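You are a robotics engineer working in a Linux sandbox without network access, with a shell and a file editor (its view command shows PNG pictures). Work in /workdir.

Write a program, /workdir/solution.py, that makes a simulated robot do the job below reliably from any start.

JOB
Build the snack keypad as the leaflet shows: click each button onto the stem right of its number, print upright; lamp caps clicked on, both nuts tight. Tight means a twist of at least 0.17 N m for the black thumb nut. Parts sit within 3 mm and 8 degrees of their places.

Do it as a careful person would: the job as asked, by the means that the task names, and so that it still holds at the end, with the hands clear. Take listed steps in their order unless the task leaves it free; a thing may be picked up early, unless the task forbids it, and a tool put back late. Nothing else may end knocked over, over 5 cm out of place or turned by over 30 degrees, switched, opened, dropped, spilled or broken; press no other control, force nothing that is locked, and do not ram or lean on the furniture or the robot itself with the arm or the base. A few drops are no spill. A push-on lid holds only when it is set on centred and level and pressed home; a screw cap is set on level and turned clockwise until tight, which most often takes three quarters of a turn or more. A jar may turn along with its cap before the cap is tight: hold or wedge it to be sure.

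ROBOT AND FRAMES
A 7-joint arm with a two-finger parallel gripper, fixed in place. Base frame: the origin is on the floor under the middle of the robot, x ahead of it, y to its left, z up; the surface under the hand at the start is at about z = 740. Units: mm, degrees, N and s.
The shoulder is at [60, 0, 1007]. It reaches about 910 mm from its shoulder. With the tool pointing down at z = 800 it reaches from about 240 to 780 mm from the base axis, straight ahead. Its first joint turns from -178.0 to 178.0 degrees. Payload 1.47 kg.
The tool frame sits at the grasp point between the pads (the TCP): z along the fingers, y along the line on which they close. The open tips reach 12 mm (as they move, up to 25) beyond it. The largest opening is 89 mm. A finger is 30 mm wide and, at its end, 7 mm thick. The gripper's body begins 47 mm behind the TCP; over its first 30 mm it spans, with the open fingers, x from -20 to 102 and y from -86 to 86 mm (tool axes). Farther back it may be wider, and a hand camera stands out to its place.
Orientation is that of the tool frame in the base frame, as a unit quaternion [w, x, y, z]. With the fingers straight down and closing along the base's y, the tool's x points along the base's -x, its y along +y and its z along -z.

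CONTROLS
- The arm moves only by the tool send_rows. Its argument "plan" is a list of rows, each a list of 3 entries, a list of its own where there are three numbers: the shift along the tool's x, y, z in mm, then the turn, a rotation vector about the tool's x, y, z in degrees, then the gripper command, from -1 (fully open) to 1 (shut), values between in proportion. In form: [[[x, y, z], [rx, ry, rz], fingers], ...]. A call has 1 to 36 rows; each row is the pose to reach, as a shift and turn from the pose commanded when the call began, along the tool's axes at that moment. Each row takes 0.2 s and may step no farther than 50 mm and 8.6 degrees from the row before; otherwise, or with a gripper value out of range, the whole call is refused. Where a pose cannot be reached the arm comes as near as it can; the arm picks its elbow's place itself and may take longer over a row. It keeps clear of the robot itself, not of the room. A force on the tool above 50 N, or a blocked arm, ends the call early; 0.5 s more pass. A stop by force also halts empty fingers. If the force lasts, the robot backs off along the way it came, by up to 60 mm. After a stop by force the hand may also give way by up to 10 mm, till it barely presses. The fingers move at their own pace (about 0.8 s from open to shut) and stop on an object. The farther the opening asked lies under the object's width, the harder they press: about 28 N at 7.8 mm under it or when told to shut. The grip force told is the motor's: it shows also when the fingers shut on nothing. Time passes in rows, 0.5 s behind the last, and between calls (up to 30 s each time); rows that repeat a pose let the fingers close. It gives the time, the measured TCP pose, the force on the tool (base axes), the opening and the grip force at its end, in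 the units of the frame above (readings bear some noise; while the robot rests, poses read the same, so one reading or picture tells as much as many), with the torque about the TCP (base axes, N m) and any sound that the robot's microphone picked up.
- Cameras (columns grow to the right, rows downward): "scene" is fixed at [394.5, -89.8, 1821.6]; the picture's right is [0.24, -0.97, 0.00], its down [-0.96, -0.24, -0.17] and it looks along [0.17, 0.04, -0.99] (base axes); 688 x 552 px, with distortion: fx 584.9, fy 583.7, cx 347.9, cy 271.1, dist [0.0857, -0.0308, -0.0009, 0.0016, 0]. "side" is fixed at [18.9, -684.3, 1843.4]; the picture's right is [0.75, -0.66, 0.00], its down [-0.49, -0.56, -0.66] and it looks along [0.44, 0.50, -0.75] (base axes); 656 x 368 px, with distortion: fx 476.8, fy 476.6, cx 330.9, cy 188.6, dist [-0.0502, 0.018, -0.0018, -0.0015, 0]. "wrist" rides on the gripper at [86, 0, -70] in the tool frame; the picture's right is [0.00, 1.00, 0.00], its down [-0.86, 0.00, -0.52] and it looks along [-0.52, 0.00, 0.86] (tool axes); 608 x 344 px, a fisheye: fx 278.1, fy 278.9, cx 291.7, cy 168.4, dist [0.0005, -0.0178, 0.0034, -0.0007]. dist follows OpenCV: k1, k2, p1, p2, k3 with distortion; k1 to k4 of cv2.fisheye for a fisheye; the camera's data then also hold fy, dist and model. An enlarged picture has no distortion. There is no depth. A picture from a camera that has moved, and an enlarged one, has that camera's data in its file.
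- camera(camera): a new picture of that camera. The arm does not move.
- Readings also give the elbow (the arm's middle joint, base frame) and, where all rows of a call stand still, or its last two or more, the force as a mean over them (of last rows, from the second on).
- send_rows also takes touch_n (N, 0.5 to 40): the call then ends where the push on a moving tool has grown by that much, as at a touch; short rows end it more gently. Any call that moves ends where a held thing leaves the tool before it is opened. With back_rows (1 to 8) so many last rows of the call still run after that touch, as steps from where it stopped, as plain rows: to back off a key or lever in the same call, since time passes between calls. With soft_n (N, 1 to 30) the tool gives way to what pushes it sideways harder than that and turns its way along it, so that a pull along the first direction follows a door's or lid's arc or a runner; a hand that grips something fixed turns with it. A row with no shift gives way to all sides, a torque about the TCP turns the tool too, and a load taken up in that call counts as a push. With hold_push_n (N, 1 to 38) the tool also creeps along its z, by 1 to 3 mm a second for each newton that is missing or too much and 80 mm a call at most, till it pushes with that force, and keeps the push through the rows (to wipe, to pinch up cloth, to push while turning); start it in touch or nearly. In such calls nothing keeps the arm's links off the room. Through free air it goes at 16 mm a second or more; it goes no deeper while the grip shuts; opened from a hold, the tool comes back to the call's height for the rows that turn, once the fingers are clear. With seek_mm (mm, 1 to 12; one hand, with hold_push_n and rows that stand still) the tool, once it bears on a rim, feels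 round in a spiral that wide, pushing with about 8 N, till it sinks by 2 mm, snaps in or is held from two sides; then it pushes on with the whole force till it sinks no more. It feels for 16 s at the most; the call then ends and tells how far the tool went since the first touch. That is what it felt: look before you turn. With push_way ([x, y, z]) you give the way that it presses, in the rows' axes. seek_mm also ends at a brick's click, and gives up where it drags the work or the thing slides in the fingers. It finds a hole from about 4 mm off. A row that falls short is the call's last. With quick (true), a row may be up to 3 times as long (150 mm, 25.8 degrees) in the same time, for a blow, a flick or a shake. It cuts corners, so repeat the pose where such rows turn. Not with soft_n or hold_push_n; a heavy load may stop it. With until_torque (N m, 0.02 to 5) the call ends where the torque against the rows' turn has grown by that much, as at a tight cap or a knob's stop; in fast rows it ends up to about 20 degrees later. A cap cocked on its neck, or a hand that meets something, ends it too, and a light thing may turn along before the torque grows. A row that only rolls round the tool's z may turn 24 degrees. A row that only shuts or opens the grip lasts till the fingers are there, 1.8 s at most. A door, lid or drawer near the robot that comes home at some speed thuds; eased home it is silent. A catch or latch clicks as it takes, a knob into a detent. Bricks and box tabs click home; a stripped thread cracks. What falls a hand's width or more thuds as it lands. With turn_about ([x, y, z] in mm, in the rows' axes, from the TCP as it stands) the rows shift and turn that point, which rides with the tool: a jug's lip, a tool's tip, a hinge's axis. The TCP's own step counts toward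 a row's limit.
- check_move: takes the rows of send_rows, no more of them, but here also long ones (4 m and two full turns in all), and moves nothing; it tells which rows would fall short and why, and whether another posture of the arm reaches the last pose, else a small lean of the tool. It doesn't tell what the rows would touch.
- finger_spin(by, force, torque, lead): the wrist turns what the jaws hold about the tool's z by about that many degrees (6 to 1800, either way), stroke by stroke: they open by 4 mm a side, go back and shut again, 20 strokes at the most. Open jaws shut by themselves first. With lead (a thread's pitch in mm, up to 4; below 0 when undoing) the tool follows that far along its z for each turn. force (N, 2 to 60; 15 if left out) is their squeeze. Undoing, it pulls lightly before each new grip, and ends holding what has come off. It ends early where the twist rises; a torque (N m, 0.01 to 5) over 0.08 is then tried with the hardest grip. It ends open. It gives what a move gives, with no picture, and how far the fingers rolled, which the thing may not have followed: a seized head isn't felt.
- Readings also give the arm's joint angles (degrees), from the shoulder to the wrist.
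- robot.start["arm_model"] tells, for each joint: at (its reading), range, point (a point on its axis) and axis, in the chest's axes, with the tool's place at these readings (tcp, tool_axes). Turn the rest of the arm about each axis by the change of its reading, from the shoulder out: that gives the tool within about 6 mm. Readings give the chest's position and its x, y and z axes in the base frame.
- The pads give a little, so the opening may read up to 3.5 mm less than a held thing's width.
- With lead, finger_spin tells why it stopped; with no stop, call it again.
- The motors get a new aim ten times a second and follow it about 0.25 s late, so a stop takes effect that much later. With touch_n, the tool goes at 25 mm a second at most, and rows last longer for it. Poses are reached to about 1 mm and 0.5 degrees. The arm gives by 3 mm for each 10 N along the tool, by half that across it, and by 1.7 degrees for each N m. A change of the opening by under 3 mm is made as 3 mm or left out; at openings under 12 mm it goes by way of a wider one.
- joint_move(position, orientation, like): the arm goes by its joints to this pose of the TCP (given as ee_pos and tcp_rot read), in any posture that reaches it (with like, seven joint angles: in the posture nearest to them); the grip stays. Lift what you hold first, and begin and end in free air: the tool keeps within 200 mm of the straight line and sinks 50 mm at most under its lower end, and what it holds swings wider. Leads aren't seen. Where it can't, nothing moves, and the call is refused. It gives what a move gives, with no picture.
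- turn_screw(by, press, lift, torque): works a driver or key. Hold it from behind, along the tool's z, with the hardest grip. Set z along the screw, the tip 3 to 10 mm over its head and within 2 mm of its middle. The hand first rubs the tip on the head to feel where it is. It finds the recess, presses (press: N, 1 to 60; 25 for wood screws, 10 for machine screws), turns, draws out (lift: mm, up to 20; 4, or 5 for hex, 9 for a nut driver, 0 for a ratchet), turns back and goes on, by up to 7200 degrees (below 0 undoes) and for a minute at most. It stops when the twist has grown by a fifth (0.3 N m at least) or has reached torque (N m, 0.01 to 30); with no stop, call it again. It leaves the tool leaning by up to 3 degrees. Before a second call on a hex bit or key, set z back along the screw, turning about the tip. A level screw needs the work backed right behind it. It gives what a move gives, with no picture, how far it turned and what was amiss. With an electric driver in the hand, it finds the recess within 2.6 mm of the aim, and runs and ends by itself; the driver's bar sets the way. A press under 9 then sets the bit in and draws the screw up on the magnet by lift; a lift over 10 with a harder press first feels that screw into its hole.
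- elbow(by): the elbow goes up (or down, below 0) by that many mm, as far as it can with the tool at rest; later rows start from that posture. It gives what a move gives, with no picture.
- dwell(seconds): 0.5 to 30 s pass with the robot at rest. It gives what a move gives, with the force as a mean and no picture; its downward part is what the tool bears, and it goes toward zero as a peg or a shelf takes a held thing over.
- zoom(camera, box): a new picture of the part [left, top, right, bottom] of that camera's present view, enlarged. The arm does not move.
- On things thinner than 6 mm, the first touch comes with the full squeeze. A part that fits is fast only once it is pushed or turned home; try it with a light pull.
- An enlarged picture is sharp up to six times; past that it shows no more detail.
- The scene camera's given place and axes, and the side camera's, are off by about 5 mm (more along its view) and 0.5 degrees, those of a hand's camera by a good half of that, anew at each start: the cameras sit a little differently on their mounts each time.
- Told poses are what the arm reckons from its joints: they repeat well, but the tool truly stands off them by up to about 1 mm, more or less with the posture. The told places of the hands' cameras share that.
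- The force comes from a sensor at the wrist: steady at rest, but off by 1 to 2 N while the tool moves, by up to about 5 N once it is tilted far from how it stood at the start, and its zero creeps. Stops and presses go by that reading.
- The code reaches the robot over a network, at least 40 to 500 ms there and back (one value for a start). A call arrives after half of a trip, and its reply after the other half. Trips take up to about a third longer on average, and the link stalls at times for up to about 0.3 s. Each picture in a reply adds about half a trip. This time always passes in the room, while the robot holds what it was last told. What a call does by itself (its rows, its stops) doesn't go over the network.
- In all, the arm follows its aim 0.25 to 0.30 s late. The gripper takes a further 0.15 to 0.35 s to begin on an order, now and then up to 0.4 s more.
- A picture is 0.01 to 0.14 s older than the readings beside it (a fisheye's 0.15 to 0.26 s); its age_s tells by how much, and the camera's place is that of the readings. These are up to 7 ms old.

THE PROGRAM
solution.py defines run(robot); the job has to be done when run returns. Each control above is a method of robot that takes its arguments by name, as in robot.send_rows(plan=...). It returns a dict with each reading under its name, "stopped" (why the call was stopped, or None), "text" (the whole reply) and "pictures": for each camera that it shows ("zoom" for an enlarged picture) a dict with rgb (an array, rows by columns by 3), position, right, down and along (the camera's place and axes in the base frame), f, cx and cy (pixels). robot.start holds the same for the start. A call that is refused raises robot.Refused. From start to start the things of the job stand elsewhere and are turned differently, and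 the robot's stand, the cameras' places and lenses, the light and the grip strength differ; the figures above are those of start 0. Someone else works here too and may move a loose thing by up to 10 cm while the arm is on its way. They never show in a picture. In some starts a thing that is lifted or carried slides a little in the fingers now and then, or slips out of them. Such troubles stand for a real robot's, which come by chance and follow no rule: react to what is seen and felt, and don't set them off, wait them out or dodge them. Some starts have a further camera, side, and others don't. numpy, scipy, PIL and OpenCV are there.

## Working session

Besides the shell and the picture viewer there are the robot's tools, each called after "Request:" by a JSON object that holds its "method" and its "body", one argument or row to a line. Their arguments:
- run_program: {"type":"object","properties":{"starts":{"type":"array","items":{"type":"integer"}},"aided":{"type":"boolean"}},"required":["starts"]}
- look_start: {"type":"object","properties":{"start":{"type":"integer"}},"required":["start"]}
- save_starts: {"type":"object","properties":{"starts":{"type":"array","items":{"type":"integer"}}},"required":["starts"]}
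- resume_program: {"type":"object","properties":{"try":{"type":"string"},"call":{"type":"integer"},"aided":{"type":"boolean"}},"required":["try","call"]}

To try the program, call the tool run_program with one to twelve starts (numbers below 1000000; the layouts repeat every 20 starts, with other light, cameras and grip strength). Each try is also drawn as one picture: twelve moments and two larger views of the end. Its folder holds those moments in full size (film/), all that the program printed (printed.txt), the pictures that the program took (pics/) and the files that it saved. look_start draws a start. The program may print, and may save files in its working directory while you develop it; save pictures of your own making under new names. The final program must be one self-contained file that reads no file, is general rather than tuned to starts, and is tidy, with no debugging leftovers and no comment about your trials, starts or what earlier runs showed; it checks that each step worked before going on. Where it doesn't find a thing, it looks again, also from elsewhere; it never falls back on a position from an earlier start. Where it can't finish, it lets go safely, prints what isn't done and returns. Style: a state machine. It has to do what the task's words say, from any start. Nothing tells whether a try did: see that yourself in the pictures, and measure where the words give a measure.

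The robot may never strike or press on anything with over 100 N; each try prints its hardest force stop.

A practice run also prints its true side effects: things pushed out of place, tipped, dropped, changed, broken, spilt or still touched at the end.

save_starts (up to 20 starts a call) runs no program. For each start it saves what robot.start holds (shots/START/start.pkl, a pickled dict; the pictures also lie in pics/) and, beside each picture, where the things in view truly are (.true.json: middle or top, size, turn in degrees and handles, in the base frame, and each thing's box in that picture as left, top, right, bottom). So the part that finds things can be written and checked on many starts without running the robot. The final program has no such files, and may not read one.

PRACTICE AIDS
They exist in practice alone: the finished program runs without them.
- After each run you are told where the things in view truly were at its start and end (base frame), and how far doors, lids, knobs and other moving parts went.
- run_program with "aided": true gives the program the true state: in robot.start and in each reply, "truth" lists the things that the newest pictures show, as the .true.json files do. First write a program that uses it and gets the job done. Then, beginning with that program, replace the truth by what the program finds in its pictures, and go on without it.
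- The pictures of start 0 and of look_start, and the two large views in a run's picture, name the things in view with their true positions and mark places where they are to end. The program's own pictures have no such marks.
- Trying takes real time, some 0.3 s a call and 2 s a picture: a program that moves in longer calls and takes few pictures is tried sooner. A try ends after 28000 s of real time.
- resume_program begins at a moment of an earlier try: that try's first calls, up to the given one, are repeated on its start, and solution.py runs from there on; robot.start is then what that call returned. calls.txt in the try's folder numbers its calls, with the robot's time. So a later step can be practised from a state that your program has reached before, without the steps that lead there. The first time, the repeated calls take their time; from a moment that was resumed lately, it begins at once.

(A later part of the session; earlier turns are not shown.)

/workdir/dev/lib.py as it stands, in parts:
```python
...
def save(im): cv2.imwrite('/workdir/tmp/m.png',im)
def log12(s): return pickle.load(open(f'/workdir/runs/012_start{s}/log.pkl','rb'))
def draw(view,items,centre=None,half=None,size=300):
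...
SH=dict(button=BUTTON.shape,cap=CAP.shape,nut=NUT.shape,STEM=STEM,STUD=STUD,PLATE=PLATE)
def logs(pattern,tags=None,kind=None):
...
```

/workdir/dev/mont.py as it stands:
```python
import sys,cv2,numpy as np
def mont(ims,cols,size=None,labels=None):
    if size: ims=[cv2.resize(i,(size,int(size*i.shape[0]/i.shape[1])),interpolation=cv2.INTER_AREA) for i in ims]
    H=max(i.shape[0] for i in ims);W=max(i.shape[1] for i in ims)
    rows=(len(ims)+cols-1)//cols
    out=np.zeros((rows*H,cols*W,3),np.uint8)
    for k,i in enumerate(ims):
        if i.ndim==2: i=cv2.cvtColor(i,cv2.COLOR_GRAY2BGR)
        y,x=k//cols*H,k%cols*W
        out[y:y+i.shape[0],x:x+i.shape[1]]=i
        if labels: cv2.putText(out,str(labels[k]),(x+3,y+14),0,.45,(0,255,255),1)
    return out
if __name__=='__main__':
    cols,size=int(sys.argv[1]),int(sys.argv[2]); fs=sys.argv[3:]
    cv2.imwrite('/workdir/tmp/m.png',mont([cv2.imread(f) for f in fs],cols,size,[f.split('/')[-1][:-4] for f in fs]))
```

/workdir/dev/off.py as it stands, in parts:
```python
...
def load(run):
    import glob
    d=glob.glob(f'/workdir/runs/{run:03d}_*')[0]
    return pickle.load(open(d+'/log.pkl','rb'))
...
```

```bash
cd /workdir; cat src/80_job.py; cat dev/debug.py dev/lib.py dev/stop.py
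```

```text
# ---------------------------------------------------------------- the job

ON_FLOOR = (1.5, 1.5, 0.01, 0.01, 0.01, 3)
GOOD_MATCH = 0.4
TIGHT = 0.22


class Job:
    """The state machine: each state does one step, checks it and gives the next state."""

    def __init__(self, robot):
        self.robot, self.arm = robot, Arm(robot)
        self.bench = self.planner = self.scene_views = None
        self.scene_error = Pose(np.zeros(3))
        self.side = 1 if self.arm.pose.at[1] < 0 else -1
        self.part = self.move = self.held = None
        self.setbacks = self.searches = self.plans = 0

    @property
    def left_to_do(self):
        return STEPS[len(self.bench.fitted):] if self.bench else STEPS

    @property
    def name(self):
        return self.left_to_do[0]

    def run(self):
        state = self.find_board
        while state:
            try:
                state = state()
            except (Setback, self.robot.Refused) as trouble:
                print(f"{self.name}: {trouble}")
                self.setbacks += 1
                state = self.recover if self.setbacks <= 4 else self.give_up

    # ---- helpers

    def park(self):
        """Swings the arm aside, out of the scene camera's way, to the other side each time."""
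        self.side = -self.side
        goal = Pose(self.arm.joints.shoulder + level(70 * self.side) * 450 + UP * 40, hand(70 * self.side))
        if self.planner:
            self.planner.travel(goal)
        else:
            self.arm.swing(goal, self.arm.joints.posture(goal))

    def scene_map(self, views):
        for view in views:
            view.camera = self.scene_error @ view.camera
        return Map(views, (600, 0, TABLE_HEIGHT + 18), 400, 750)

    def go_look(self, point, sight, distance):
        self.planner.travel(self.planner.viewpoint(point, sight, distance))

    def glance(self, point, half=100, lost_colour=None):
        """Notes the loose parts round a point in a wide wrist picture."""
        middle = (*point[:2], self.bench.height(MAT_TOP + 10))
        self.bench.note(Map([self.arm.look(point, half)], middle, half * 1.3, half * 1.3), lost_colour)

    def take(self, pose, grasp, width, load, deeper=0.0):
        """Goes down from the hover, closes the fingers on a thing and lifts it."""
        self.arm.line(grasp.shifted(-UP * deeper), step=5, touch_n=4)
        if self.arm.pose.at[2] - grasp.at[2] > 1.5:
            raise Setback("the fingers met something on the way down")
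        self.arm.grip(0)
        if abs(self.arm.width - width) > 2:
            raise Setback(f"the fingers closed to {self.arm.width} mm instead of {width} mm")
        self.held = self.arm.pose.inverse() @ pose
        self.held.at[1] = (grasp.inverse() @ pose).at[1]
        self.arm.load = spheres_at(self.held, load)

    def check_hold(self):
        if self.arm.width < 10:
            raise Setback("it slipped out of the fingers")

    def let_go(self, slack):
        """Eases off, opens the fingers a little and rises."""
        push = self.arm.reading["contact_force"][2]
        if push > 5:
            self.arm.line(self.arm.pose.shifted(UP * 0.5), rest=2)
        self.arm.grip(min(self.arm.width + slack, Arm.WIDEST))
        self.held, self.arm.load = None, np.zeros((0, 4))
        self.arm.lift(HOVER, step=10, rest=3)

    def come_down(self, goal):
        """Goes down to a pose in stages, as each one takes out some of the error of the last."""
        for rise in (7, 3, 0):
            if self.arm.line(goal.shifted(UP * rise), step=5, touch_n=4):
                raise Setback("it met something on the way down")
        self.check_hold()

    # ---- states: finding the way about

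    def find_board(self):
        self.park()
        chart = self.scene_map(self.arm.overview())
        cells = chart.mat_cells()
        if cells is None:
            raise Setback("the mat is not seen")
        self.arm.casts["scene"] += chart.balance(cells)
        board = chart.panel("green", BOARD, TABLE_HEIGHT - TABLE_TOP)
        if board is None:
            raise Setback("the board is not seen")
        self.bench = Bench(board, *chart.rectangle(cells, board.at[2] + MAT_TOP))
        self.planner, self.scene_views = Planner(self.arm, self.bench), chart.views
        return self.calibrate

    def calibrate(self):
        arm, bench, views = self.arm, self.bench, []
        for heading, tilt, aside in ((90, 0, 0), (0, 0, 70), (0, 20, 0), (0, 45, 0), (0, 0, -70), (-90, 0, 0)):
            rot = hand(bench.board.yaw + heading, tilt)
            self.planner.travel(Pose(bench.board.place(EY * aside) - rot @ (Arm.CAMERA_AT + [-75, 0, 195]), rot))
            views.append(arm.look(bench.board.at, 105))
        arm_error, board, miss = calibrate(views, bench.board)
        if miss > 1:
            raise Setback("the views of the board do not agree")
        arm.mount_error, self.scene_error = arm_error, board @ bench.board.inverse()
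        bench.board, bench.mat = board, self.scene_error @ bench.mat
        chart = Map(views, board.at + UP * MAT_TOP, 130, 200)
        arm.casts["wrist"] += chart.balance(chart.covered & ~bench.over_panel(chart))
        chart = self.scene_map(self.scene_views)
        bench.note_large_things(chart)
        bench.note(chart)
        self.scene_views = None
        return self.next_step

    def next_step(self):
        if not self.left_to_do:
            return self.finish
        return self.find_plate if self.name == "plate" else self.choose_part

    def search(self):
        """Looks over the whole table again: from above, and every third time with the wrist camera."""
        self.searches += 1
        if self.searches > 8:
            print(f"{self.name}: it is nowhere to be seen")
            return self.give_up
        bench, colour = self.bench, COLOURS.get(self.name)
        if self.searches % 3:
            self.park()
            chart = self.scene_map(self.arm.overview())
            bench.note_large_things(chart)
            bench.note(chart, colour)
        else:
            bench.false_spots = []
            for x, y in itertools.product((60, -140, -300), (360, 120, -120, -360)):
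                place = bench.mat.place((x, y if x != -140 else -y, 0))
                self.go_look(place, -UP, 290)
                self.glance(place, 170, colour)
        return self.next_step

    # ---- states: caps, buttons and nuts

    def choose_part(self):
        def order(part):
            known = part.kind is not None and (part.kind is not BUTTON or part.label is not None)
            return not known, part.kind is not None, np.linalg.norm(part.pose.at - self.arm.pose.at)

        self.part = min((part for part in self.bench.parts if part.could_be(self.name)), key=order, default=None)
        if self.part is None:
            return self.search
        return self.plan if self.part.kind else self.examine

    def examine(self):
        """Measures a part from above and from the side, and reads its print."""
        part, bench, arm = self.part, self.bench, self.arm
        self.go_look(part.pose.at, -UP, 175)
        self.glance(part.pose.at, lost_colour=part.colour if part.pose.at[2] > bench.height(0) else None)
        if part not in bench.parts:
            return self.choose_part
        views = [arm.look(part.pose.at, 26)]
        kinds = list(dict.fromkeys(KINDS[name] for name in COLOURS if COLOURS[name] == part.colour))
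        guesses = rough_poses(views[0], kinds, part.colour, part.pose.at)
        pose, out = guesses[0][1], pose_out(arm, part.pose.at)
        for side in (pose.axis, -pose.axis) if pose.lean > 45 else (out,):
            self.go_look(pose.at, -unit(level(bearing(side)) + UP * 1.1), 160)
            views.append(arm.look(pose.at, 26))
        kind, pose, match = locate(views, guesses, part.colour, bench.settled)
        if match < GOOD_MATCH:
            bench.parts.remove(part)
            bench.false_spots.append(part.pose.at)
            return self.choose_part
        if bench.floors_near(pose.at, 30)[:2] != bench.floors_near(pose.at, -30)[:2]:
            bench.note_mat_edge(views)
        part.kind, part.pose = kind, pose
        if kind is BUTTON:
            facing = min(views, key=lambda view: angle_between(view.camera.at - pose.at, pose.axis))
            part.label, part.pose = read_print(facing, part.pose, part.colour) or (None, part.pose)
        return self.choose_part

    def plan(self):
        """Chooses how to take the part; where there is no room, it deals with a neighbour first."""
        part, self.plans = self.part, self.plans + 1
        if self.plans > 6:
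            print(f"{self.name}: it could not be brought to its seat")
            return self.give_up
        ready = part.kind is not BUTTON or part.label == self.name
        self.move = ready and self.planner.fitting(part, self.name)
        if self.move:
            return self.pick
        near = sorted((other for other in self.bench.parts if np.linalg.norm(other.pose.at - part.pose.at) < 50),
                      key=lambda other: np.linalg.norm(other.pose.at - part.pose.at))
        for self.part in near:
            if self.part.kind is None:
                return self.examine
            self.move = self.planner.restaging(self.part)
            if self.move:
                return self.pick
        part.kind = part.label = None
        raise Setback("there is no way to take it")

    def pick(self):
        part, arm = self.part, self.arm
        held = self.move.pick.inverse() @ part.pose
        width = grip_width(part.kind, held)
        arm.grip(width + PICK_SLACK)
        self.planner.travel(self.move.pick.shifted(UP * HOVER))
        self.glance(part.pose.at, 70)
        view = arm.look(part.pose.at, 26)
        seen, _ = fit_shape([view], part.kind.shape, part.pose, ON_FLOOR, part.colour)
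        if (part not in self.bench.parts or np.linalg.norm(seen.at - part.pose.at) > 2.5
                or agreement([view], part.kind, seen, part.colour) < GOOD_MATCH):
            part.kind = part.label = None
            raise Setback("a part is no longer where it was")
        part.pose, grasp = seen, seen @ held.inverse()
        if self.bench.space(part).hand_room(grasp, width + PICK_SLACK) < 0.3:
            return self.choose_part
        self.take(seen, grasp, width, np.array([[0, 0, 0, 14.0]]), deeper=0.8 * (seen.lean > 1))
        self.bench.parts.remove(part)
        arm.lift(HOVER, step=10)
        self.check_hold()
        return self.align if self.move.fits else self.set_down

    def set_down(self):
        """Leaves the held part on a free spot."""
        part, arm = self.part, self.arm
        for _ in range(3):
            release = self.planner.setting_down(part, self.held)
            if release is None:
                break
            self.planner.travel(release.shifted(UP * HOVER))
            self.check_hold()
            place = release.place(self.held.at)
            self.glance(place, 70)
            if self.bench.space().hand_room(release, arm.width + PICK_SLACK) > 5:
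                if not arm.line(release.shifted(UP * 3), step=5, touch_n=4):
                    arm.line(release.shifted(-UP * 3), step=1.5, touch_n=1.5)
                self.check_hold()
                self.let_go(PICK_SLACK)
                self.bench.parts.append(Part(part.colour, Pose(place)))
                return self.choose_part
        raise Setback("there is no free spot to set it down")

    def align(self):
        """Measures the held part and its stem or stud in one picture, and works out where the hand must go."""
        arm, part, name = self.arm, self.part, self.name
        self.planner.travel(self.move.release.shifted(UP * HOVER))
        self.check_hold()
        seat = self.bench.seat(name)
        view = arm.look(arm.pose.place(self.held.at + UP * 8), 30)
        held = measure_hold(view.seen_from(arm.pose), part, self.held)
        if held is None:
            return self.set_down
        self.held = held
        post = self.bench.board @ Pose(np.array([*{**SEATS, **STUDS}[name], 0.0]))
        found, _ = fit_shape([view], STUD if name in STUDS else STEM, post, (0.7, 0.7, 0.01, 0.01, 0.01, 0.01),
                             reaches=(0.8, 0.5, 0.3, 0.2))
        rot = seat.rot if part.kind is BUTTON else toward(UP, arm.pose.rot @ held.rot)
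        release = self.move.release = Pose(seat.at + found.at - post.at, rot) @ held.inverse()
        if (release.lean < 172 or bite(part.kind, held) < 3
                or self.bench.space(seat=name).hand_room(release, arm.width + RELEASE_SLACK) < 0.2):
            return self.set_down
        return self.screw if part.kind is NUT else self.click

    def find_post(self, height, depth):
        """Lowers the held part over its stem or stud, whose top is so far over the seat, and lets it centre."""
        arm, release = self.arm, self.move.release
        self.come_down(release.shifted(UP * (height + 2)))
        arm.line(release.shifted(-UP * 2), step=2, touch_n=2)
        for _ in range(2):
            arm.stay(10, hold_push_n=4, soft_n=1)
            self.check_hold()
            if arm.pose.at[2] - release.at[2] < height - depth:
                return
        raise Setback("it did not go onto its post")

    def click(self):
        self.arm.heard = ""
        self.find_post(STEM_TOP - SEATED_FOOT, 3.5)
        for force in (16, 24):
            if not self.arm.heard:
                self.arm.stay(8, hold_push_n=force)
        if not self.arm.heard:
            raise Setback("it did not click")
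        self.let_go(RELEASE_SLACK)
        return self.verify

    def screw(self):
        arm = self.arm
        self.find_post(STUD_TOP - PLATE_TOP, 2.5)
        self.held, arm.load = None, np.zeros((0, 4))
        for _ in range(8):
            arm.reading = self.robot.finger_spin(by=900, force=20, torque=TIGHT, lead=1.0)
            arm.opening = arm.width
            if arm.reading["stopped"] and "twist" in arm.reading["stopped"]:
                break
        arm.lift(HOVER, step=10, rest=3)
        return self.verify

    def verify(self):
        """Checks in a picture that the part sits on its seat, with its print upright."""
        part, seat = self.part, self.bench.seat(self.name)
        view = self.arm.look(seat.at, 26)
        seen, _ = fit_shape([view], part.kind.shape, seat, (0.3, 0.3, 2, 1, 1, 0.01), part.colour)
        reading = read_print(view, seen, part.colour) if part.kind is BUTTON else None
        self.report = seat.local(seen.at), agreement([view], part.kind, seen, part.colour), reading and (reading[0], wrap(reading[1].yaw - seat.yaw))
        return self.step_done

    def step_done(self):
        self.bench.fitted.append(self.name)
        self.part = None
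        self.setbacks = self.searches = self.plans = 0
        return self.next_step

    # ---- states: the plate

    def find_plate(self):
        bench, arm = self.bench, self.arm
        if bench.plate is None:
            return self.search
        self.go_look(bench.plate.at, -UP, 260)
        views = [arm.look(bench.plate.at, 170)]
        plate = Map(views, bench.plate.at, 200, 200).panel("white", PLATE, bench.plate.at[2])
        if plate is None:
            return self.search
        self.go_look(plate.at, unit(plate.rot[:, 0] * 0.7 - UP), 230)
        views.append(arm.look(plate.at, 125))
        bench.plate, match = fit_shape(views, PLATE, plate, (2, 2, 4, 3, 3, 2))
        return self.lift_plate

    def lift_plate(self):
        bench, arm = self.bench, self.arm
        rot = hand(0, 20)
        hold = Pose(np.array([*HANDLE, 6.5]) - rot @ [-3, 0, TIP], rot)
        arm.grip(2 * HANDLE_HALF[1] + 12)
        self.planner.travel((bench.plate @ hold).shifted(UP * HOVER))
        seen, match = fit_shape(self.plate_views(bench.plate), PLATE, bench.plate, ON_FLOOR)
        if match < 0.3 or np.linalg.norm(seen.at - bench.plate.at) > 2.5:
            raise Setback("it is no longer where it was")
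        outline = sheet(Pose(-UP), *PLATE_HALF, 19).reshape(-1, 3)
        self.take(seen, seen @ hold, 2 * HANDLE_HALF[1], np.column_stack([outline, np.full(len(outline), 2)]))
        bench.rails, bench.plate = [prism(seen.at, bench.height(RAIL_TOP), PLATE_HALF, yaw=seen.yaw)], None
        arm.lift(HOVER + 20, step=6)
        self.check_hold()
        return self.lay_plate

    def plate_views(self, plate):
        return [self.arm.look(plate.place((10, y, 0)), 65) for y in (60, -60)]

    def lay_plate(self):
        bench, arm, seat = self.bench, self.arm, self.bench.seat("plate")
        self.planner.travel((seat @ self.held.inverse()).shifted(UP * 30))
        self.check_hold()
        views = [view.seen_from(arm.pose) for view in self.plate_views(arm.pose @ self.held)]
        self.held, match = fit_shape(views, PLATE, self.held, (2, 1, 2, 1, 3, 1), reaches=(3, 2, 1, 0.6, 0.4, 0.25))
        release = seat @ self.held.inverse()
        self.come_down(release.shifted(UP * (STUD_TOP - PLATE_TOP + PLATE_THICK + 2)))
        arm.line(release.shifted(-UP * 3), step=2, touch_n=3)
        if arm.pose.at[2] - release.at[2] > 2:
            arm.stay(20, hold_push_n=3, soft_n=1, push_way=arm.pose.rot.T @ -UP)
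        if arm.pose.at[2] - release.at[2] > 2:
            raise Setback("it did not go down over the buttons")
        self.let_go(4)
        return self.verify_plate

    def verify_plate(self):
        bench, seat = self.bench, self.bench.seat("plate")
        bench.plate, match = fit_shape(self.plate_views(seat), PLATE, seat, (1, 1, 3, 2, 2, 1))
        self.report = seat.local(bench.plate.at), match, bench.plate.lean
        return self.step_done

    # ---- states: trouble and the end

    def recover(self):
        """Gets the hand clear and takes the step up again from what is then seen."""
        arm = self.arm
        if self.bench is None:
            return self.find_board
        if self.scene_views:
            return self.calibrate
        if self.held is not None and arm.width > 10:
            arm.line(arm.pose.shifted(UP * 25), step=10)
            if self.name == "plate":
                return self.lay_plate
            return self.align if self.move.fits and self.setbacks % 2 else self.set_down
        dropped = self.held is not None
        self.let_go(6)
        if self.part in self.bench.parts:
            self.part.kind = self.part.label = None
        return self.search if dropped else self.next_step

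    def give_up(self):
        """Sets down what the hand holds, opens it and says what is left."""
        print("Not done:", ", ".join(self.left_to_do))
        return None

    def finish(self):
        self.arm.lift(60)
        print("The keypad is built.")
        return None


def pose_out(arm, point):
    out = (point - arm.joints.shoulder) * [1, 1, 0]
    return out if np.linalg.norm(out) < 600 else -out


def measure_hold(view, part, expected):
    """The pose of a held part, from a view placed in the tool's frame; None if it is not made out."""
    kind, colour = part.kind, part.colour
    held, _ = slide_shape(view, kind.shape, expected, 3, colour, (EX, UP))
    held = max((fit_shape([view], kind.shape, guess, (1, 0.3, 0.5, 0.3, 3, 0.3), colour)[0] for guess in (expected, held)),
               key=lambda pose: agreement([view], kind, pose, colour))
    if agreement([view], kind, held, colour) < 0.25:
        return None
    if angle_between(held.axis, -UP) < 2.5:
        held = Pose(held.at, toward(-UP, held.rot))
    if kind is BUTTON:
        label, held = read_print(view, held, colour) or (None, None)
        return held if label == part.label else None
    return held


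def run(robot):
    Job(robot).run()


# ---- development logging (not part of the final program)
import pickle, time, traceback
np.set_printoptions(precision=2, suppress=True, linewidth=200)
LOG = []
STOP_AFTER = None
def P(p):
    return None if p is None else f"{np.round(p.at,1)} lean{p.lean:.1f} yaw{p.yaw:.0f} ax{bearing(p.axis):.0f}"
def _spy(name, show):
    f = globals()[name]
    def g(*a, **k):
        r = f(*a, **k); show(a, r); return r
    globals()[name] = g
def _pack(v):
    return dict(png=cv2.imencode('.jpg', v.rgb, [cv2.IMWRITE_JPEG_QUALITY, 96])[1], at=v.camera.at, rot=v.camera.rot, f=v.focal, mid=v.middle, cast=JOB.arm.casts['wrist'].copy())
def _log(tag, views, **k):
    LOG.append(dict(tag=tag, step=JOB.name, views=[_pack(v) for v in views], **k))
def _pp(p): return None if p is None else (p.at, p.rot)
def _loc(a, r):
    print('   locate', a[2], r[0].name, P(r[1]), f'match {r[2]:.2f}', len(a[0]))
    _log('locate', a[0], colour=a[2], kind=r[0].name, pose=_pp(r[1]), match=r[2], board=_pp(JOB.bench.board), mat=_pp(JOB.bench.mat), mat_half=JOB.bench.mat_half, guesses=[(k.name, _pp(p)) for k, p in a[1]])
_spy('locate', _loc)
_spy('read_print', lambda a, r: print('   print', r and (r[0], round(r[1].yaw, 1))))
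_spy('calibrate', lambda a, r: (print('   calib', r[0].at, turn_vector(r[0].rot), P(r[1]), round(r[2], 2)), _log('calib', a[0], kind='board', guess=_pp(a[1]), pose=_pp(r[1]))))
def _mh(a, r):
    print('   hold', P(a[2]), '->', P(r), r and round(agreement([a[0]], a[1].kind, r, a[1].colour), 2))
    _log('hold', [a[0]], colour=a[1].colour, kind=a[1].kind.name, pose=_pp(r), guess=_pp(a[2]))
_spy('measure_hold', _mh)
_fit = fit_shape
def fit_shape(views, shape, guess, spread, colour=None, reaches=(1.5, 1, 0.6, 0.4, 0.25, 0.2)):
    r = _fit(views, shape, guess, spread, colour, reaches)
    import sys
    who = sys._getframe(1).f_code.co_name
    if who in ('pick', 'align', 'verify', 'find_plate', 'lift_plate', 'lay_plate', 'verify_plate', 'note_mat_edge', 'tighten'):
        kind = next((k for k in (BUTTON, CAP, NUT) if k.shape is shape), None)
        sname = kind.name if kind else next((n for n in ('STEM', 'STUD', 'PLATE') if globals()[n] is shape), 'mat')
        print('   fit', who, sname, r[0].at - guess.at, turn_vector(r[0].rot @ guess.rot.T), f'score {r[1]:.2f}', kind and f'agree {agreement(views, kind, r[0], colour):.2f}')
        _log(who, views, kind=sname, colour=colour, pose=_pp(r[0]), guess=_pp(guess))
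    return r
class Spy:
    def __init__(s, r): s.r = r; s.n = 0
    def __getattr__(s, k):
        v = getattr(s.r, k)
        if k in ('start', 'Refused') or not callable(v): return v
        def f(**a):
            s.n += 1
            try: r = v(**a)
            except s.r.Refused as e: print('    ', s.n, k, 'REFUSED', e, np.round(a.get('position', 0)), np.round(a.get('like', 0)), JOB.arm.angles); raise
            opts = {q: w for q, w in a.items() if q not in ('plan', 'position', 'orientation', 'like', 'box', 'camera')}
            if k != 'zoom' and (r.get('stopped') or r.get('heard') or set(opts) - {'touch_n'}):
                print('    ', s.n, k, opts, r['ee_pos'], 'F', r['contact_force'], 'T', r['wrist_torque'], 'w', r['grip_width'], (r['stopped'] or '')[:90], r.get('heard', ''), r.get('fingers rolled', ''))
            return r
        return f
def _state(name):
    f = getattr(Job, name)
    def g(self):
        t = time.process_time(); n = self.robot.n
        print(f'{name} [{self.left_to_do[:1]}] call {n} t={self.arm.reading["time"]:.0f}')
        r = f(self)
        if name == 'plan' and self.move: print('   move', self.part.colour, 'fits' if self.move.fits else 'restage', P(self.move.pick), '->', P(self.move.release), f'cpu {time.process_time()-t:.1f}')
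        if name in ('calibrate', 'search'): print('   parts', [(p.colour, *np.round(p.pose.at[:2]).astype(int).tolist()) for p in self.bench.parts], 'plate', P(self.bench.plate), 'clutter', np.round(self.bench.clutter).tolist(), self.arm.casts)
        if name == 'pick' and self.held is not None: print('   held', P(self.held), 'w', self.arm.width, 'q', np.round(self.arm.angles))
        if name == 'align': print('   release', P(self.move.release), 'offset', self.arm.offset)
        if name.startswith('verify'): print('   REPORT', getattr(self, 'report', None))
        if name == 'step_done' and STOP_AFTER and self.bench.fitted[-1] == STOP_AFTER: return None
        return r
    setattr(Job, name, g)
for _n in 'find_board calibrate search examine plan pick set_down align click screw tighten verify step_done find_plate lift_plate lay_plate verify_plate recover give_up finish press straighten'.split():
    if hasattr(Job, _n): _state(_n)
def run(robot):
    global JOB
    JOB = Job(Spy(robot))
    try: JOB.run()
    except Exception: traceback.print_exc(file=__import__('sys').stdout)
    pickle.dump(LOG, open('log.pkl', 'wb'))
    print('END', JOB.left_to_do, 'calls', JOB.robot.n, 'cpu', round(time.process_time()), 't', JOB.arm.reading['time'])
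import sys,glob,pickle,json,time
sys.path.insert(0,'/workdir/dev')
from mont import mont
import numpy as np
np.set_printoptions(precision=2,suppress=True,linewidth=170)
exec(compile(''.join(open(f).read() for f in sorted(glob.glob('/workdir/src/*.py'))),'SRC','exec'))
def save(im): cv2.imwrite('/workdir/tmp/m.png',im)
def log12(s): return pickle.load(open(f'/workdir/runs/012_start{s}/log.pkl','rb'))
def draw(view,items,centre=None,half=None,size=300):
    "items: list of (shape,pose); crop about centre"
    im=view.rgb[...,::-1]; 
    if centre is None: c=np.array(im.shape[1::-1])/2; h=max(im.shape)/2
    else: c=view.project(centre); h=half/view.pixel_size(centre)
    k=size/2/h; M=np.array([[k,0,size/2-k*c[0]],[0,k,size/2-k*c[1]]])
    im=cv2.warpAffine(np.ascontiguousarray(im),M,(size,size)); im=(255*(im/255.)**.75).astype(np.uint8)
    for shape,pose in items:
        P,a,o=shape.edges_seen(pose,view.camera.at)
        for uv,oo in zip(view.project(P)*k+M[:,2],o):
            if abs(uv).max()<5000: cv2.circle(im,(int(uv[0]*16),int(uv[1]*16)),10,(255,0,255) if oo else (0,255,0),-1,cv2.LINE_AA,4)
    return im
def sharp(views,shape,pose):
    s=[]
    for v in views:
        P,a,o=shape.edges_seen(pose,v.camera.at)
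        c=contrast(v,P[:,None],a[:,None]*1.5*v.pixel_size(pose.at),o[:,None],None)[:,0]
        s.append(np.mean((c/(c+.15))[v.shows(P)]))
    return np.mean(s)
def tune(cases,make,x0,spread,steps=(.3,.15,.07),colour=None):
    "cases: list of [views,pose]"
    x=np.array(x0,float)
    for st in steps:
        for rep in range(2):
            sh=make(x)
            for c in cases: c[1]=fit_shape(c[0],sh,c[1],spread,None,(.4,.25,.15))[0]
            for k in range(len(x)):
                tr=[x+np.eye(len(x))[k]*st*d for d in (-3,-2,-1,0,1,2,3)]
                sc=[np.mean([sharp(c[0],s,c[1]) for c in cases]) for s in map(make,tr)]
                x=tr[int(np.argmax(sc))]
        print(x,round(max(sc),3))
    return x
def unpack(d):
    v=View(dict(rgb=cv2.imdecode(d['png'],1),position=d['at'],right=d['rot'][:,0],down=d['rot'][:,1],along=d['rot'][:,2],f=d['f'],cx=d['mid'][0],cy=d['mid'][1]),d['cast']); return v
KN=dict(button=BUTTON,cap=CAP,nut=NUT)
SH=dict(button=BUTTON.shape,cap=CAP.shape,nut=NUT.shape,STEM=STEM,STUD=STUD,PLATE=PLATE)
def logs(pattern,tags=None,kind=None):
    out=[]
    for f in sorted(glob.glob(f'/workdir/runs/{pattern}/log.pkl')):
        for e in pickle.load(open(f,'rb')):
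            if (tags is None or e['tag'] in tags) and (kind is None or e['kind']==kind):
                e['run']=f.split('/')[-2]; e['views']=[unpack(d) for d in e['views']]
                for k in ('pose','guess'):
                    if e.get(k) is not None: e[k]=Pose(*e[k])
                out.append(e)
    return out
STOP_AFTER="4"
```

View /workdir/start0/pics/000_scene.png

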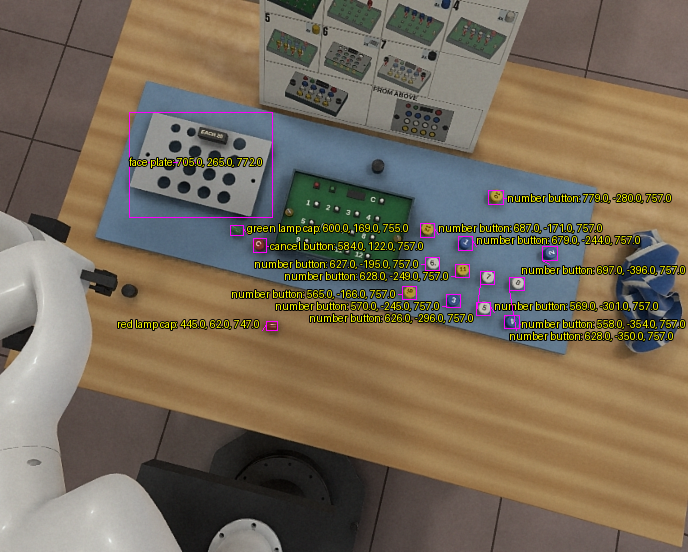

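```bash
cd /workdir; ls runs; cat dev/t11.py dev/t12.py dev/show.sh dev/build.sh; ls shots/0 shots/0/pics; python3 -c "
import json;d=json.load(open('shots/0/pics/000_scene.true.json'));print(json.dumps(d)[:1500])"
```

```text
002_start0
003_start0
004_start7
005_start7
006_start7
007_start7
008_start7
009_start7
010_start7
011_start7
012_start1
012_start19
012_start25
012_start31
012_start52
013_start31
014_start7
015_start7
016_start1
016_start31
016_start7
017_start1
017_start25
017_start31
017_start7
import sys; sys.path.insert(0,'dev')
from lib import *
L=logs('014*')
ims=[]
for e in L[:7]+L[-3:]:
    if e['kind']=='mat': continue
    for v in e['views']:
        ims.append(draw(v,[(SH[e['kind']],e['pose'])],e['pose'].at,16,380)); print(e['tag'],v.rgb.shape,round(v.pixel_size(e['pose'].at),3))
save(mont(ims,5))
import sys; sys.path.insert(0,'dev')
from lib import *
L=logs('014*',['locate','hold'],'cap')
loc=[e for e in L if e['tag']=='locate']; H=[e for e in L if e['tag']=='hold']
ims=[]
for e in (loc[0],loc[-1]):
    v=e['views'][0]; p=e['pose']; side=unit(np.cross(UP,p.axis))
    G=sheet(Pose(p.at,np.column_stack([-p.axis,side,UP])),12,10,.025)
    im=v.sample(G,v.rgb)[...,::-1].copy()
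    for k in range(0,961,40): cv2.line(im,(0,k),(800,k),(255,255,255) if k==480 else (90,90,90),1)
    for k in range(0,801,40): cv2.line(im,(k,0),(k,960),(255,255,255) if k==400 else (90,90,90),1)
    ims.append(im)
save(mont(ims,2))
#!/bin/bash
# show.sh run-glob [regex]
for d in /workdir/runs/$1; do echo "=== $(basename $d)"; grep -E "${2:-.}" $d/printed.txt | sed 's/stopped in row [0-9]*: the force on the tool changed by as much.*pos/TOUCH/; s/\[\[//; s/\]\]//' | cut -c1-${3:-220}; done
#!/bin/bash
# build.sh [extra files]: src/*.py + extras -> solution.py
cd /workdir; cat src/*.py "$@" > solution.py; python3 -m py_compile solution.py && wc -l solution.py
shots/0:
pics
start.pkl

shots/0/pics:
000_scene.json
000_scene.png
000_scene.true.json
000_side.json
000_side.png
000_side.true.json
000_wrist.json
000_wrist.png
000_wrist.true.json
{"time_s": 0.0, "things": [{"name": "face plate", "centre": [705.0, 265.0, 772.0], "size": [230.0, 150.0, 20.0], "yaw": -90.0, "tilt": 0, "foot_top_z": [762.0, 782.0], "box": [129, 112, 272, 217]}, {"name": "number button", "centre": [679.0, -244.0, 757.0], "size": [22.0, 22.0, 19.0], "yaw": -115.0, "tilt": 0, "foot_top_z": [748.0, 767.0], "box": [458, 236, 472, 250]}, {"name": "number button", "centre": [697.0, -396.0, 757.0], "size": [22.0, 22.0, 19.0], "yaw": 30.0, "tilt": 0, "foot_top_z": [748.0, 767.0], "box": [542, 246, 557, 260]}, {"name": "number button", "centre": [570.0, -245.0, 757.0], "size": [22.0, 22.0, 19.0], "yaw": -93.0, "tilt": 0, "foot_top_z": [748.0, 767.0], "box": [446, 294, 460, 307]}, {"name": "number button", "centre": [558.0, -354.0, 757.0], "size": [22.0, 22.0, 19.0], "yaw": 104.0, "tilt": 0, "foot_top_z": [748.0, 767.0], "box": [504, 315, 519, 328]}, {"name": "number button", "centre": [569.0, -301.0, 757.0],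 "size": [22.0, 22.0, 19.0], "yaw": -99.0, "tilt": 0, "foot_top_z": [748.0, 767.0], "box": [476, 302, 490, 315]}, {"name": "number button", "centre": [627.0, -195.0, 757.0], "size": [22.0, 22.0, 19.0], "yaw": -75.0, "tilt": 0, "foot_top_z": [748.0, 767.0], "box": [425, 257, 439, 270]}, {"name": "number button", "centre": [626.0, -296.0, 757.0], "size": [22.0, 22.0, 19.0], "yaw": -99.0, "tilt": 0, "foot_top_z": [748.0, 767.0], "box": [480, 271, 494, 284]}, {"name": "number button", "centre": [628.0, -350.0, 757.0], "size": [22.0, 22.0, 19.0], "ya
```

```bash
cd /workdir; cat > dev/t13.py <<'EOF'
import sys; sys.path.insert(0,'dev')
from lib import *
L=logs('01[67]*',['locate'])
print(len(L))
for i,e in enumerate(L):
    p=e['pose']; print(i,e['run'],e['colour'],e['kind'],np.round(p.at,1),'lean %.1f'%p.lean,'m %.2f'%e['match'],len(e['views']),'dz_mat %.1f'%(p.at[2]-e['board'][0][2]+24))
EOF
python3 dev/t13.py
```

```text
82Traceback (most recent call last):
  File "/workdir/dev/t13.py", line 6, in <module>
    p=e['pose']; print(i,e['run'],e['colour'],e['kind'],np.round(p.at,1),'lean %.1f'%p.lean,'m %.2f'%e['match'],len(e['views']),'dz_mat %.1f'%(p.at[2]-e['board'][0][2]+24))
                                                                                                                                                       ~^^^^^^^^^
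KeyError: 'board'
```

```bash
cd /workdir; sed -i "s/01\[67\]\*/017*/" dev/t13.py; python3 dev/t13.py
```

```text
57
0 017_start1 red cap [585.6 203.9 756.4] lean 90.0 m 0.71 3 dz_mat 7.5
1 017_start1 red cap [521.6 173.4 750.6] lean 0.0 m 0.64 2 dz_mat 1.8
2 017_start1 red cap [525.3 168.3 750.6] lean 0.0 m 0.55 2 dz_mat 1.8
3 017_start1 red cap [525.  167.9 750.6] lean 0.0 m 0.59 2 dz_mat 1.8
4 017_start1 red cap [525.2 168.6 750.6] lean 0.0 m 0.59 2 dz_mat 1.8
5 017_start1 red cap [524.7 168.6 750.6] lean 0.0 m 0.62 2 dz_mat 1.8
6 017_start1 red cap [524.3 167.7 749.2] lean 2.0 m 0.57 2 dz_mat 0.3
7 017_start25 red button [528.8  81.7 757.8] lean 180.0 m 0.93 2 dz_mat 9.5
8 017_start25 red cap [414.4  43.3 743.1] lean 32.8 m 0.53 2 dz_mat -5.1
9 017_start25 red cap [412.8  44.  747.8] lean 90.0 m 0.63 2 dz_mat -0.5
10 017_start25 red cap [516.1 190.2 758. ] lean 0.0 m 0.66 2 dz_mat 9.8
11 017_start25 green cap [404.6 118.8 747.8] lean 90.0 m 0.73 3 dz_mat -0.5
12 017_start25 green cap [388.3  21.7 747.8] lean 90.0 m 0.69 2 dz_mat -0.5
13 017_start25 green cap [404.9  32.9 750. ] lean 0.0 m 0.77 2 dz_mat 1.8
14 017_start25 red button [517.6 108.  759.3] lean 90.0 m 0.64 3 dz_mat 11.0
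15 017_start25 red button [522.  110.8 757.8] lean 0.0 m 0.90 2 dz_mat 9.5
16 017_start25 red button [524.9 108.2 757.8] lean 180.0 m 0.71 2 dz_mat 9.5
17 017_start25 red button [517.4 109.9 759.3] lean 90.0 m 0.83 3 dz_mat 11.0
18 017_start25 red cap [521.2 107.4 746.5] lean 21.9 m 0.33 2 dz_mat -1.7
19 017_start25 red cap [522.  114.2 758. ] lean 0.0 m 0.35 2 dz_mat 9.8
20 017_start25 red cap [523.3 114.8 758. ] lean 0.0 m 0.35 2 dz_mat 9.8
21 017_start31 red cap [585.9 127.5 755.5] lean 90.0 m 0.71 3 dz_mat 7.5
22 017_start31 red cap [576.7 175.8 755.5] lean 90.0 m 0.60 3 dz_mat 7.5
23 017_start31 red cap [573.3 181.3 755.5] lean 90.0 m 0.67 3 dz_mat 7.5
24 017_start31 red cap [574.6 180.6 755.5] lean 90.0 m 0.72 3 dz_mat 7.5
25 017_start31 red cap [571.6 182.9 757.7] lean 0.0 m 0.79 2 dz_mat 9.8
26 017_start31 green cap [543.7 108.7 755.5] lean 90.0 m 0.64 3 dz_mat 7.5
27 017_start31 green cap [571.8 163.4 749.7] lean 0.0 m 0.42 2 dz_mat 1.8
28 017_start31 green cap [596.1 116.1 757.7] lean 0.0 m 0.69 2 dz_mat 9.8
29 017_start31 green cap [573.4 158.6 757.7] lean 0.0 m 0.74 2 dz_mat 9.8
30 017_start31 green cap [573.4 157.4 757.7] lean 0.0 m 0.78 2 dz_mat 9.8
31 017_start31 red button [436.1 146.6 749.5] lean 0.0 m 1.00 2 dz_mat 1.5
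32 017_start31 blue button [ 680.5 -245.   757.1] lean 5.8 m 0.68 2 dz_mat 9.1
33 017_start31 blue button [ 476.5 -201.5  749.5] lean 0.0 m 0.86 2 dz_mat 1.5
34 017_start31 blue button [ 470.5 -218.   749.5] lean 0.0 m 0.83 2 dz_mat 1.5
35 017_start31 blue button [ 466.4 -198.   749.5] lean 0.0 m 0.86 2 dz_mat 1.5
36 017_start7 red cap [488.9  50.2 755.8] lean 90.0 m 0.75 2 dz_mat 7.5
37 017_start7 red cap [423.7   4.9 750.1] lean 0.0 m 0.64 2 dz_mat 1.8
38 017_start7 red cap [429.1  -7.2 750.1] lean 0.0 m 0.68 2 dz_mat 1.8
39 017_start7 green cap [442.  209.5 747.8] lean 90.0 m 0.74 3 dz_mat -0.5
40 017_start7 green cap [425.6 194.4 747.8] lean 90.0 m 0.72 3 dz_mat -0.5
41 017_start7 green cap [425.2 175.3 747.8] lean 90.0 m 0.78 3 dz_mat -0.5
42 017_start7 green cap [420.6 177.1 750.1] lean 0.0 m 0.76 2 dz_mat 1.8
43 017_start7 red cap [488.6 103.4 746.7] lean 24.6 m 0.30 2 dz_mat -1.6
44 017_start7 red button [490.8 106.8 757.8] lean 0.0 m 1.01 2 dz_mat 9.5
45 017_start7 blue button [ 649.3 -300.6  757.8] lean 180.0 m 0.87 2 dz_mat 9.5
46 017_start7 blue button [ 633.7 -471.8  757.8] lean 0.0 m 0.84 2 dz_mat 9.5
47 017_start7 blue button [ 455.  -290.5  751.3] lean 90.0 m 0.59 3 dz_mat 3.0
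48 017_start7 blue button [ 359.4 -361.9  749.8] lean 0.0 m 0.81 2 dz_mat 1.5
49 017_start7 blue button [429.6 -81.4 751.3] lean 90.0 m 0.64 3 dz_mat 3.0
50 017_start7 blue button [427.1 -85.4 749.8] lean 0.0 m 0.73 2 dz_mat 1.5
51 017_start7 blue button [ 548.2 -448.4  758.7] lean 2.5 m 0.74 2 dz_mat 10.3
52 017_start7 blue button [ 527.3 -426.9  757.8] lean 180.0 m 0.81 2 dz_mat 9.5
53 017_start7 blue button [ 521.9 -428.8  759.3] lean 90.0 m 0.82 3 dz_mat 11.0
54 017_start7 blue button [ 524.8 -427.6  757.8] lean 180.0 m 0.87 2 dz_mat 9.5
55 017_start7 blue button [ 570.5 -469.1  758.4] lean 6.0 m 0.67 2 dz_mat 10.1
56 017_start7 blue button [ 527.3 -427.6  757.8] lean 0.0 m 0.88 2 dz_mat 9.5
```

```bash
cd /workdir; cat > dev/t14.py <<'EOF'
import sys; sys.path.insert(0,'dev')
from lib import *
L=logs('017*',['locate'])
ims=[]
for i in map(int,sys.argv[1:]):
    e=L[i]
    for v in e['views'][:2]:
        im=draw(v,[(SH[e['kind']],e['pose'])],e['pose'].at,22,240); cv2.putText(im,str(i),(3,15),0,.5,(255,255,255),1); ims.append(im)
save(mont(ims,6))
EOF
python3 dev/t14.py 7 8 16 18 19 27 32 43 45 51 52 55 6 47 54
```

```text
(no output)
```

View /workdir/tmp/m.png

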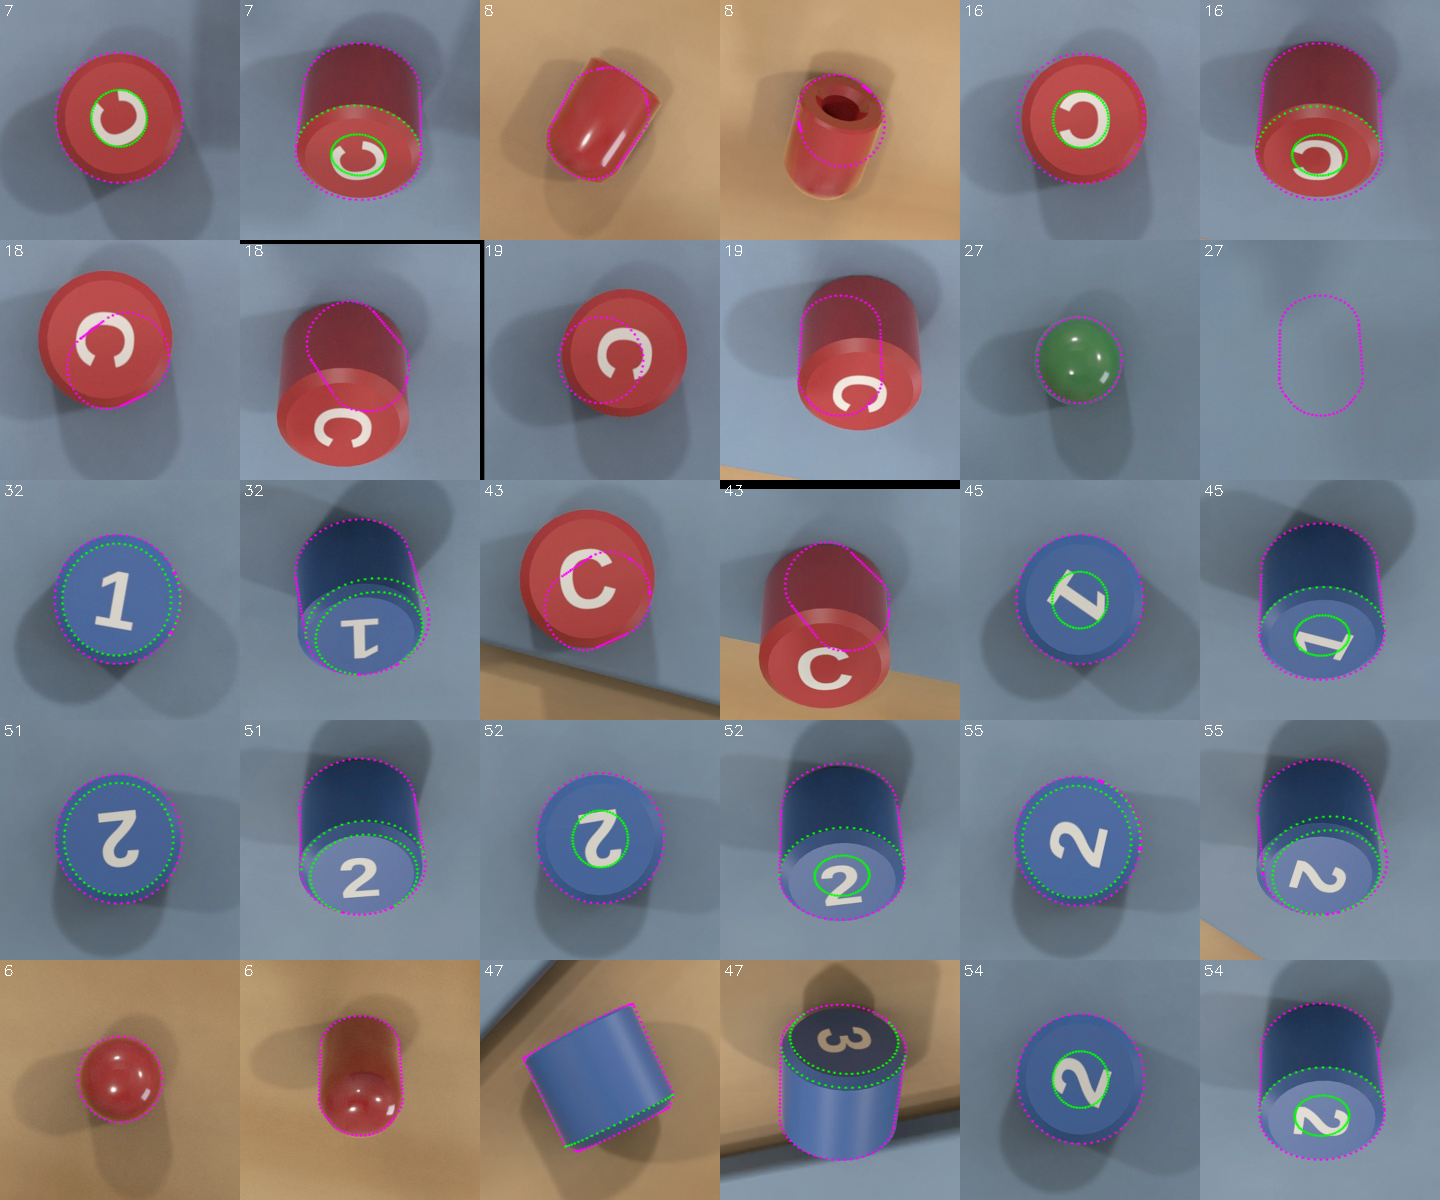

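```bash
cd /workdir; ls dev; python3 - <<'EOF'
import sys; sys.path.insert(0,'dev')
from lib import *
d=log12(1); print(type(d), len(d)); 
e=d[0] if isinstance(d,list) else d
print(e.keys() if isinstance(e,dict) else [type(x) for x in e])
import json
for s in range(20):
    T=json.load(open(f'shots/{s}/pics/000_scene.true.json'))['things']
    pl=[t for t in T if t['name']=='face plate']
    print(s, pl and (pl[0]['centre'],pl[0]['yaw']), [(t['name'][:6],t['tilt']) for t in T if t['tilt'] not in (0,) and 'cap' not in t['name']], len(T))
EOF
grep -l log12 dev/*.py
```

```text
ba1.py
ba2.py
base.py
build.sh
debug.py
e1.py
e10.py
e11.py
e2.py
e3.py
e4.py
e5.py
e6.py
e7.py
e8.py
e9.py
lib.py
mk.sh
mont.py
off.py
ov1.py
pl1.py
show.sh
stop.py
t1.py
t10.py
t11.py
t12.py
t13.py
t14.py
t2.py
t3.py
t4.py
t5.py
t6.py
t7.py
t8.py
t9.py
v1.py
v2.py
v3.py
v4.py
v5.py
v6.py
v7.py
v8.py
<class 'list'> 41
dict_keys(['tag', 'cam', 'pic', 'truth'])
0 ([705.0, 265.0, 772.0], -90.0) [] 16
1 ([755.0, 315.0, 772.0], -90.0) [('number', 90)] 16
2 ([655.0, 265.0, 772.0], -90.0) [] 16
3 ([655.0, 115.0, 772.0], -90.0) [('number', 90)] 16
4 ([655.0, 215.0, 772.0], -90.0) [('cancel', 90)] 16
5 ([655.0, 215.0, 772.0], -90.0) [('number', 26), ('number', 90)] 16
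6 ([705.0, 315.0, 772.0], -90.0) [] 16
7 ([655.0, 215.0, 772.0], -90.0) [('number', 90), ('number', 90)] 16
8 ([655.0, 365.0, 772.0], -90.0) [] 16
9 ([655.0, 215.0, 772.0], -90.0) [] 16
10 ([655.0, 215.0, 772.0], -90.0) [] 16
11 ([705.0, 265.0, 772.0], -90.0) [] 16
12 ([655.0, 215.0, 772.0], -90.0) [] 16
13 ([705.0, 315.0, 772.0], -90.0) [] 16
14 ([655.0, 315.0, 772.0], -90.0) [] 16
15 ([655.0, 315.0, 772.0], -90.0) [] 16
16 ([705.0, 265.0, 772.0], -90.0) [] 16
17 ([705.0, 165.0, 772.0], -90.0) [] 16
18 ([655.0, 315.0, 772.0], -90.0) [] 16
19 ([705.0, 315.0, 772.0], -90.0) [] 16
dev/lib.py
dev/t1.py
dev/t4.py
dev/t5.py
dev/t7.py
dev/t9.py
```

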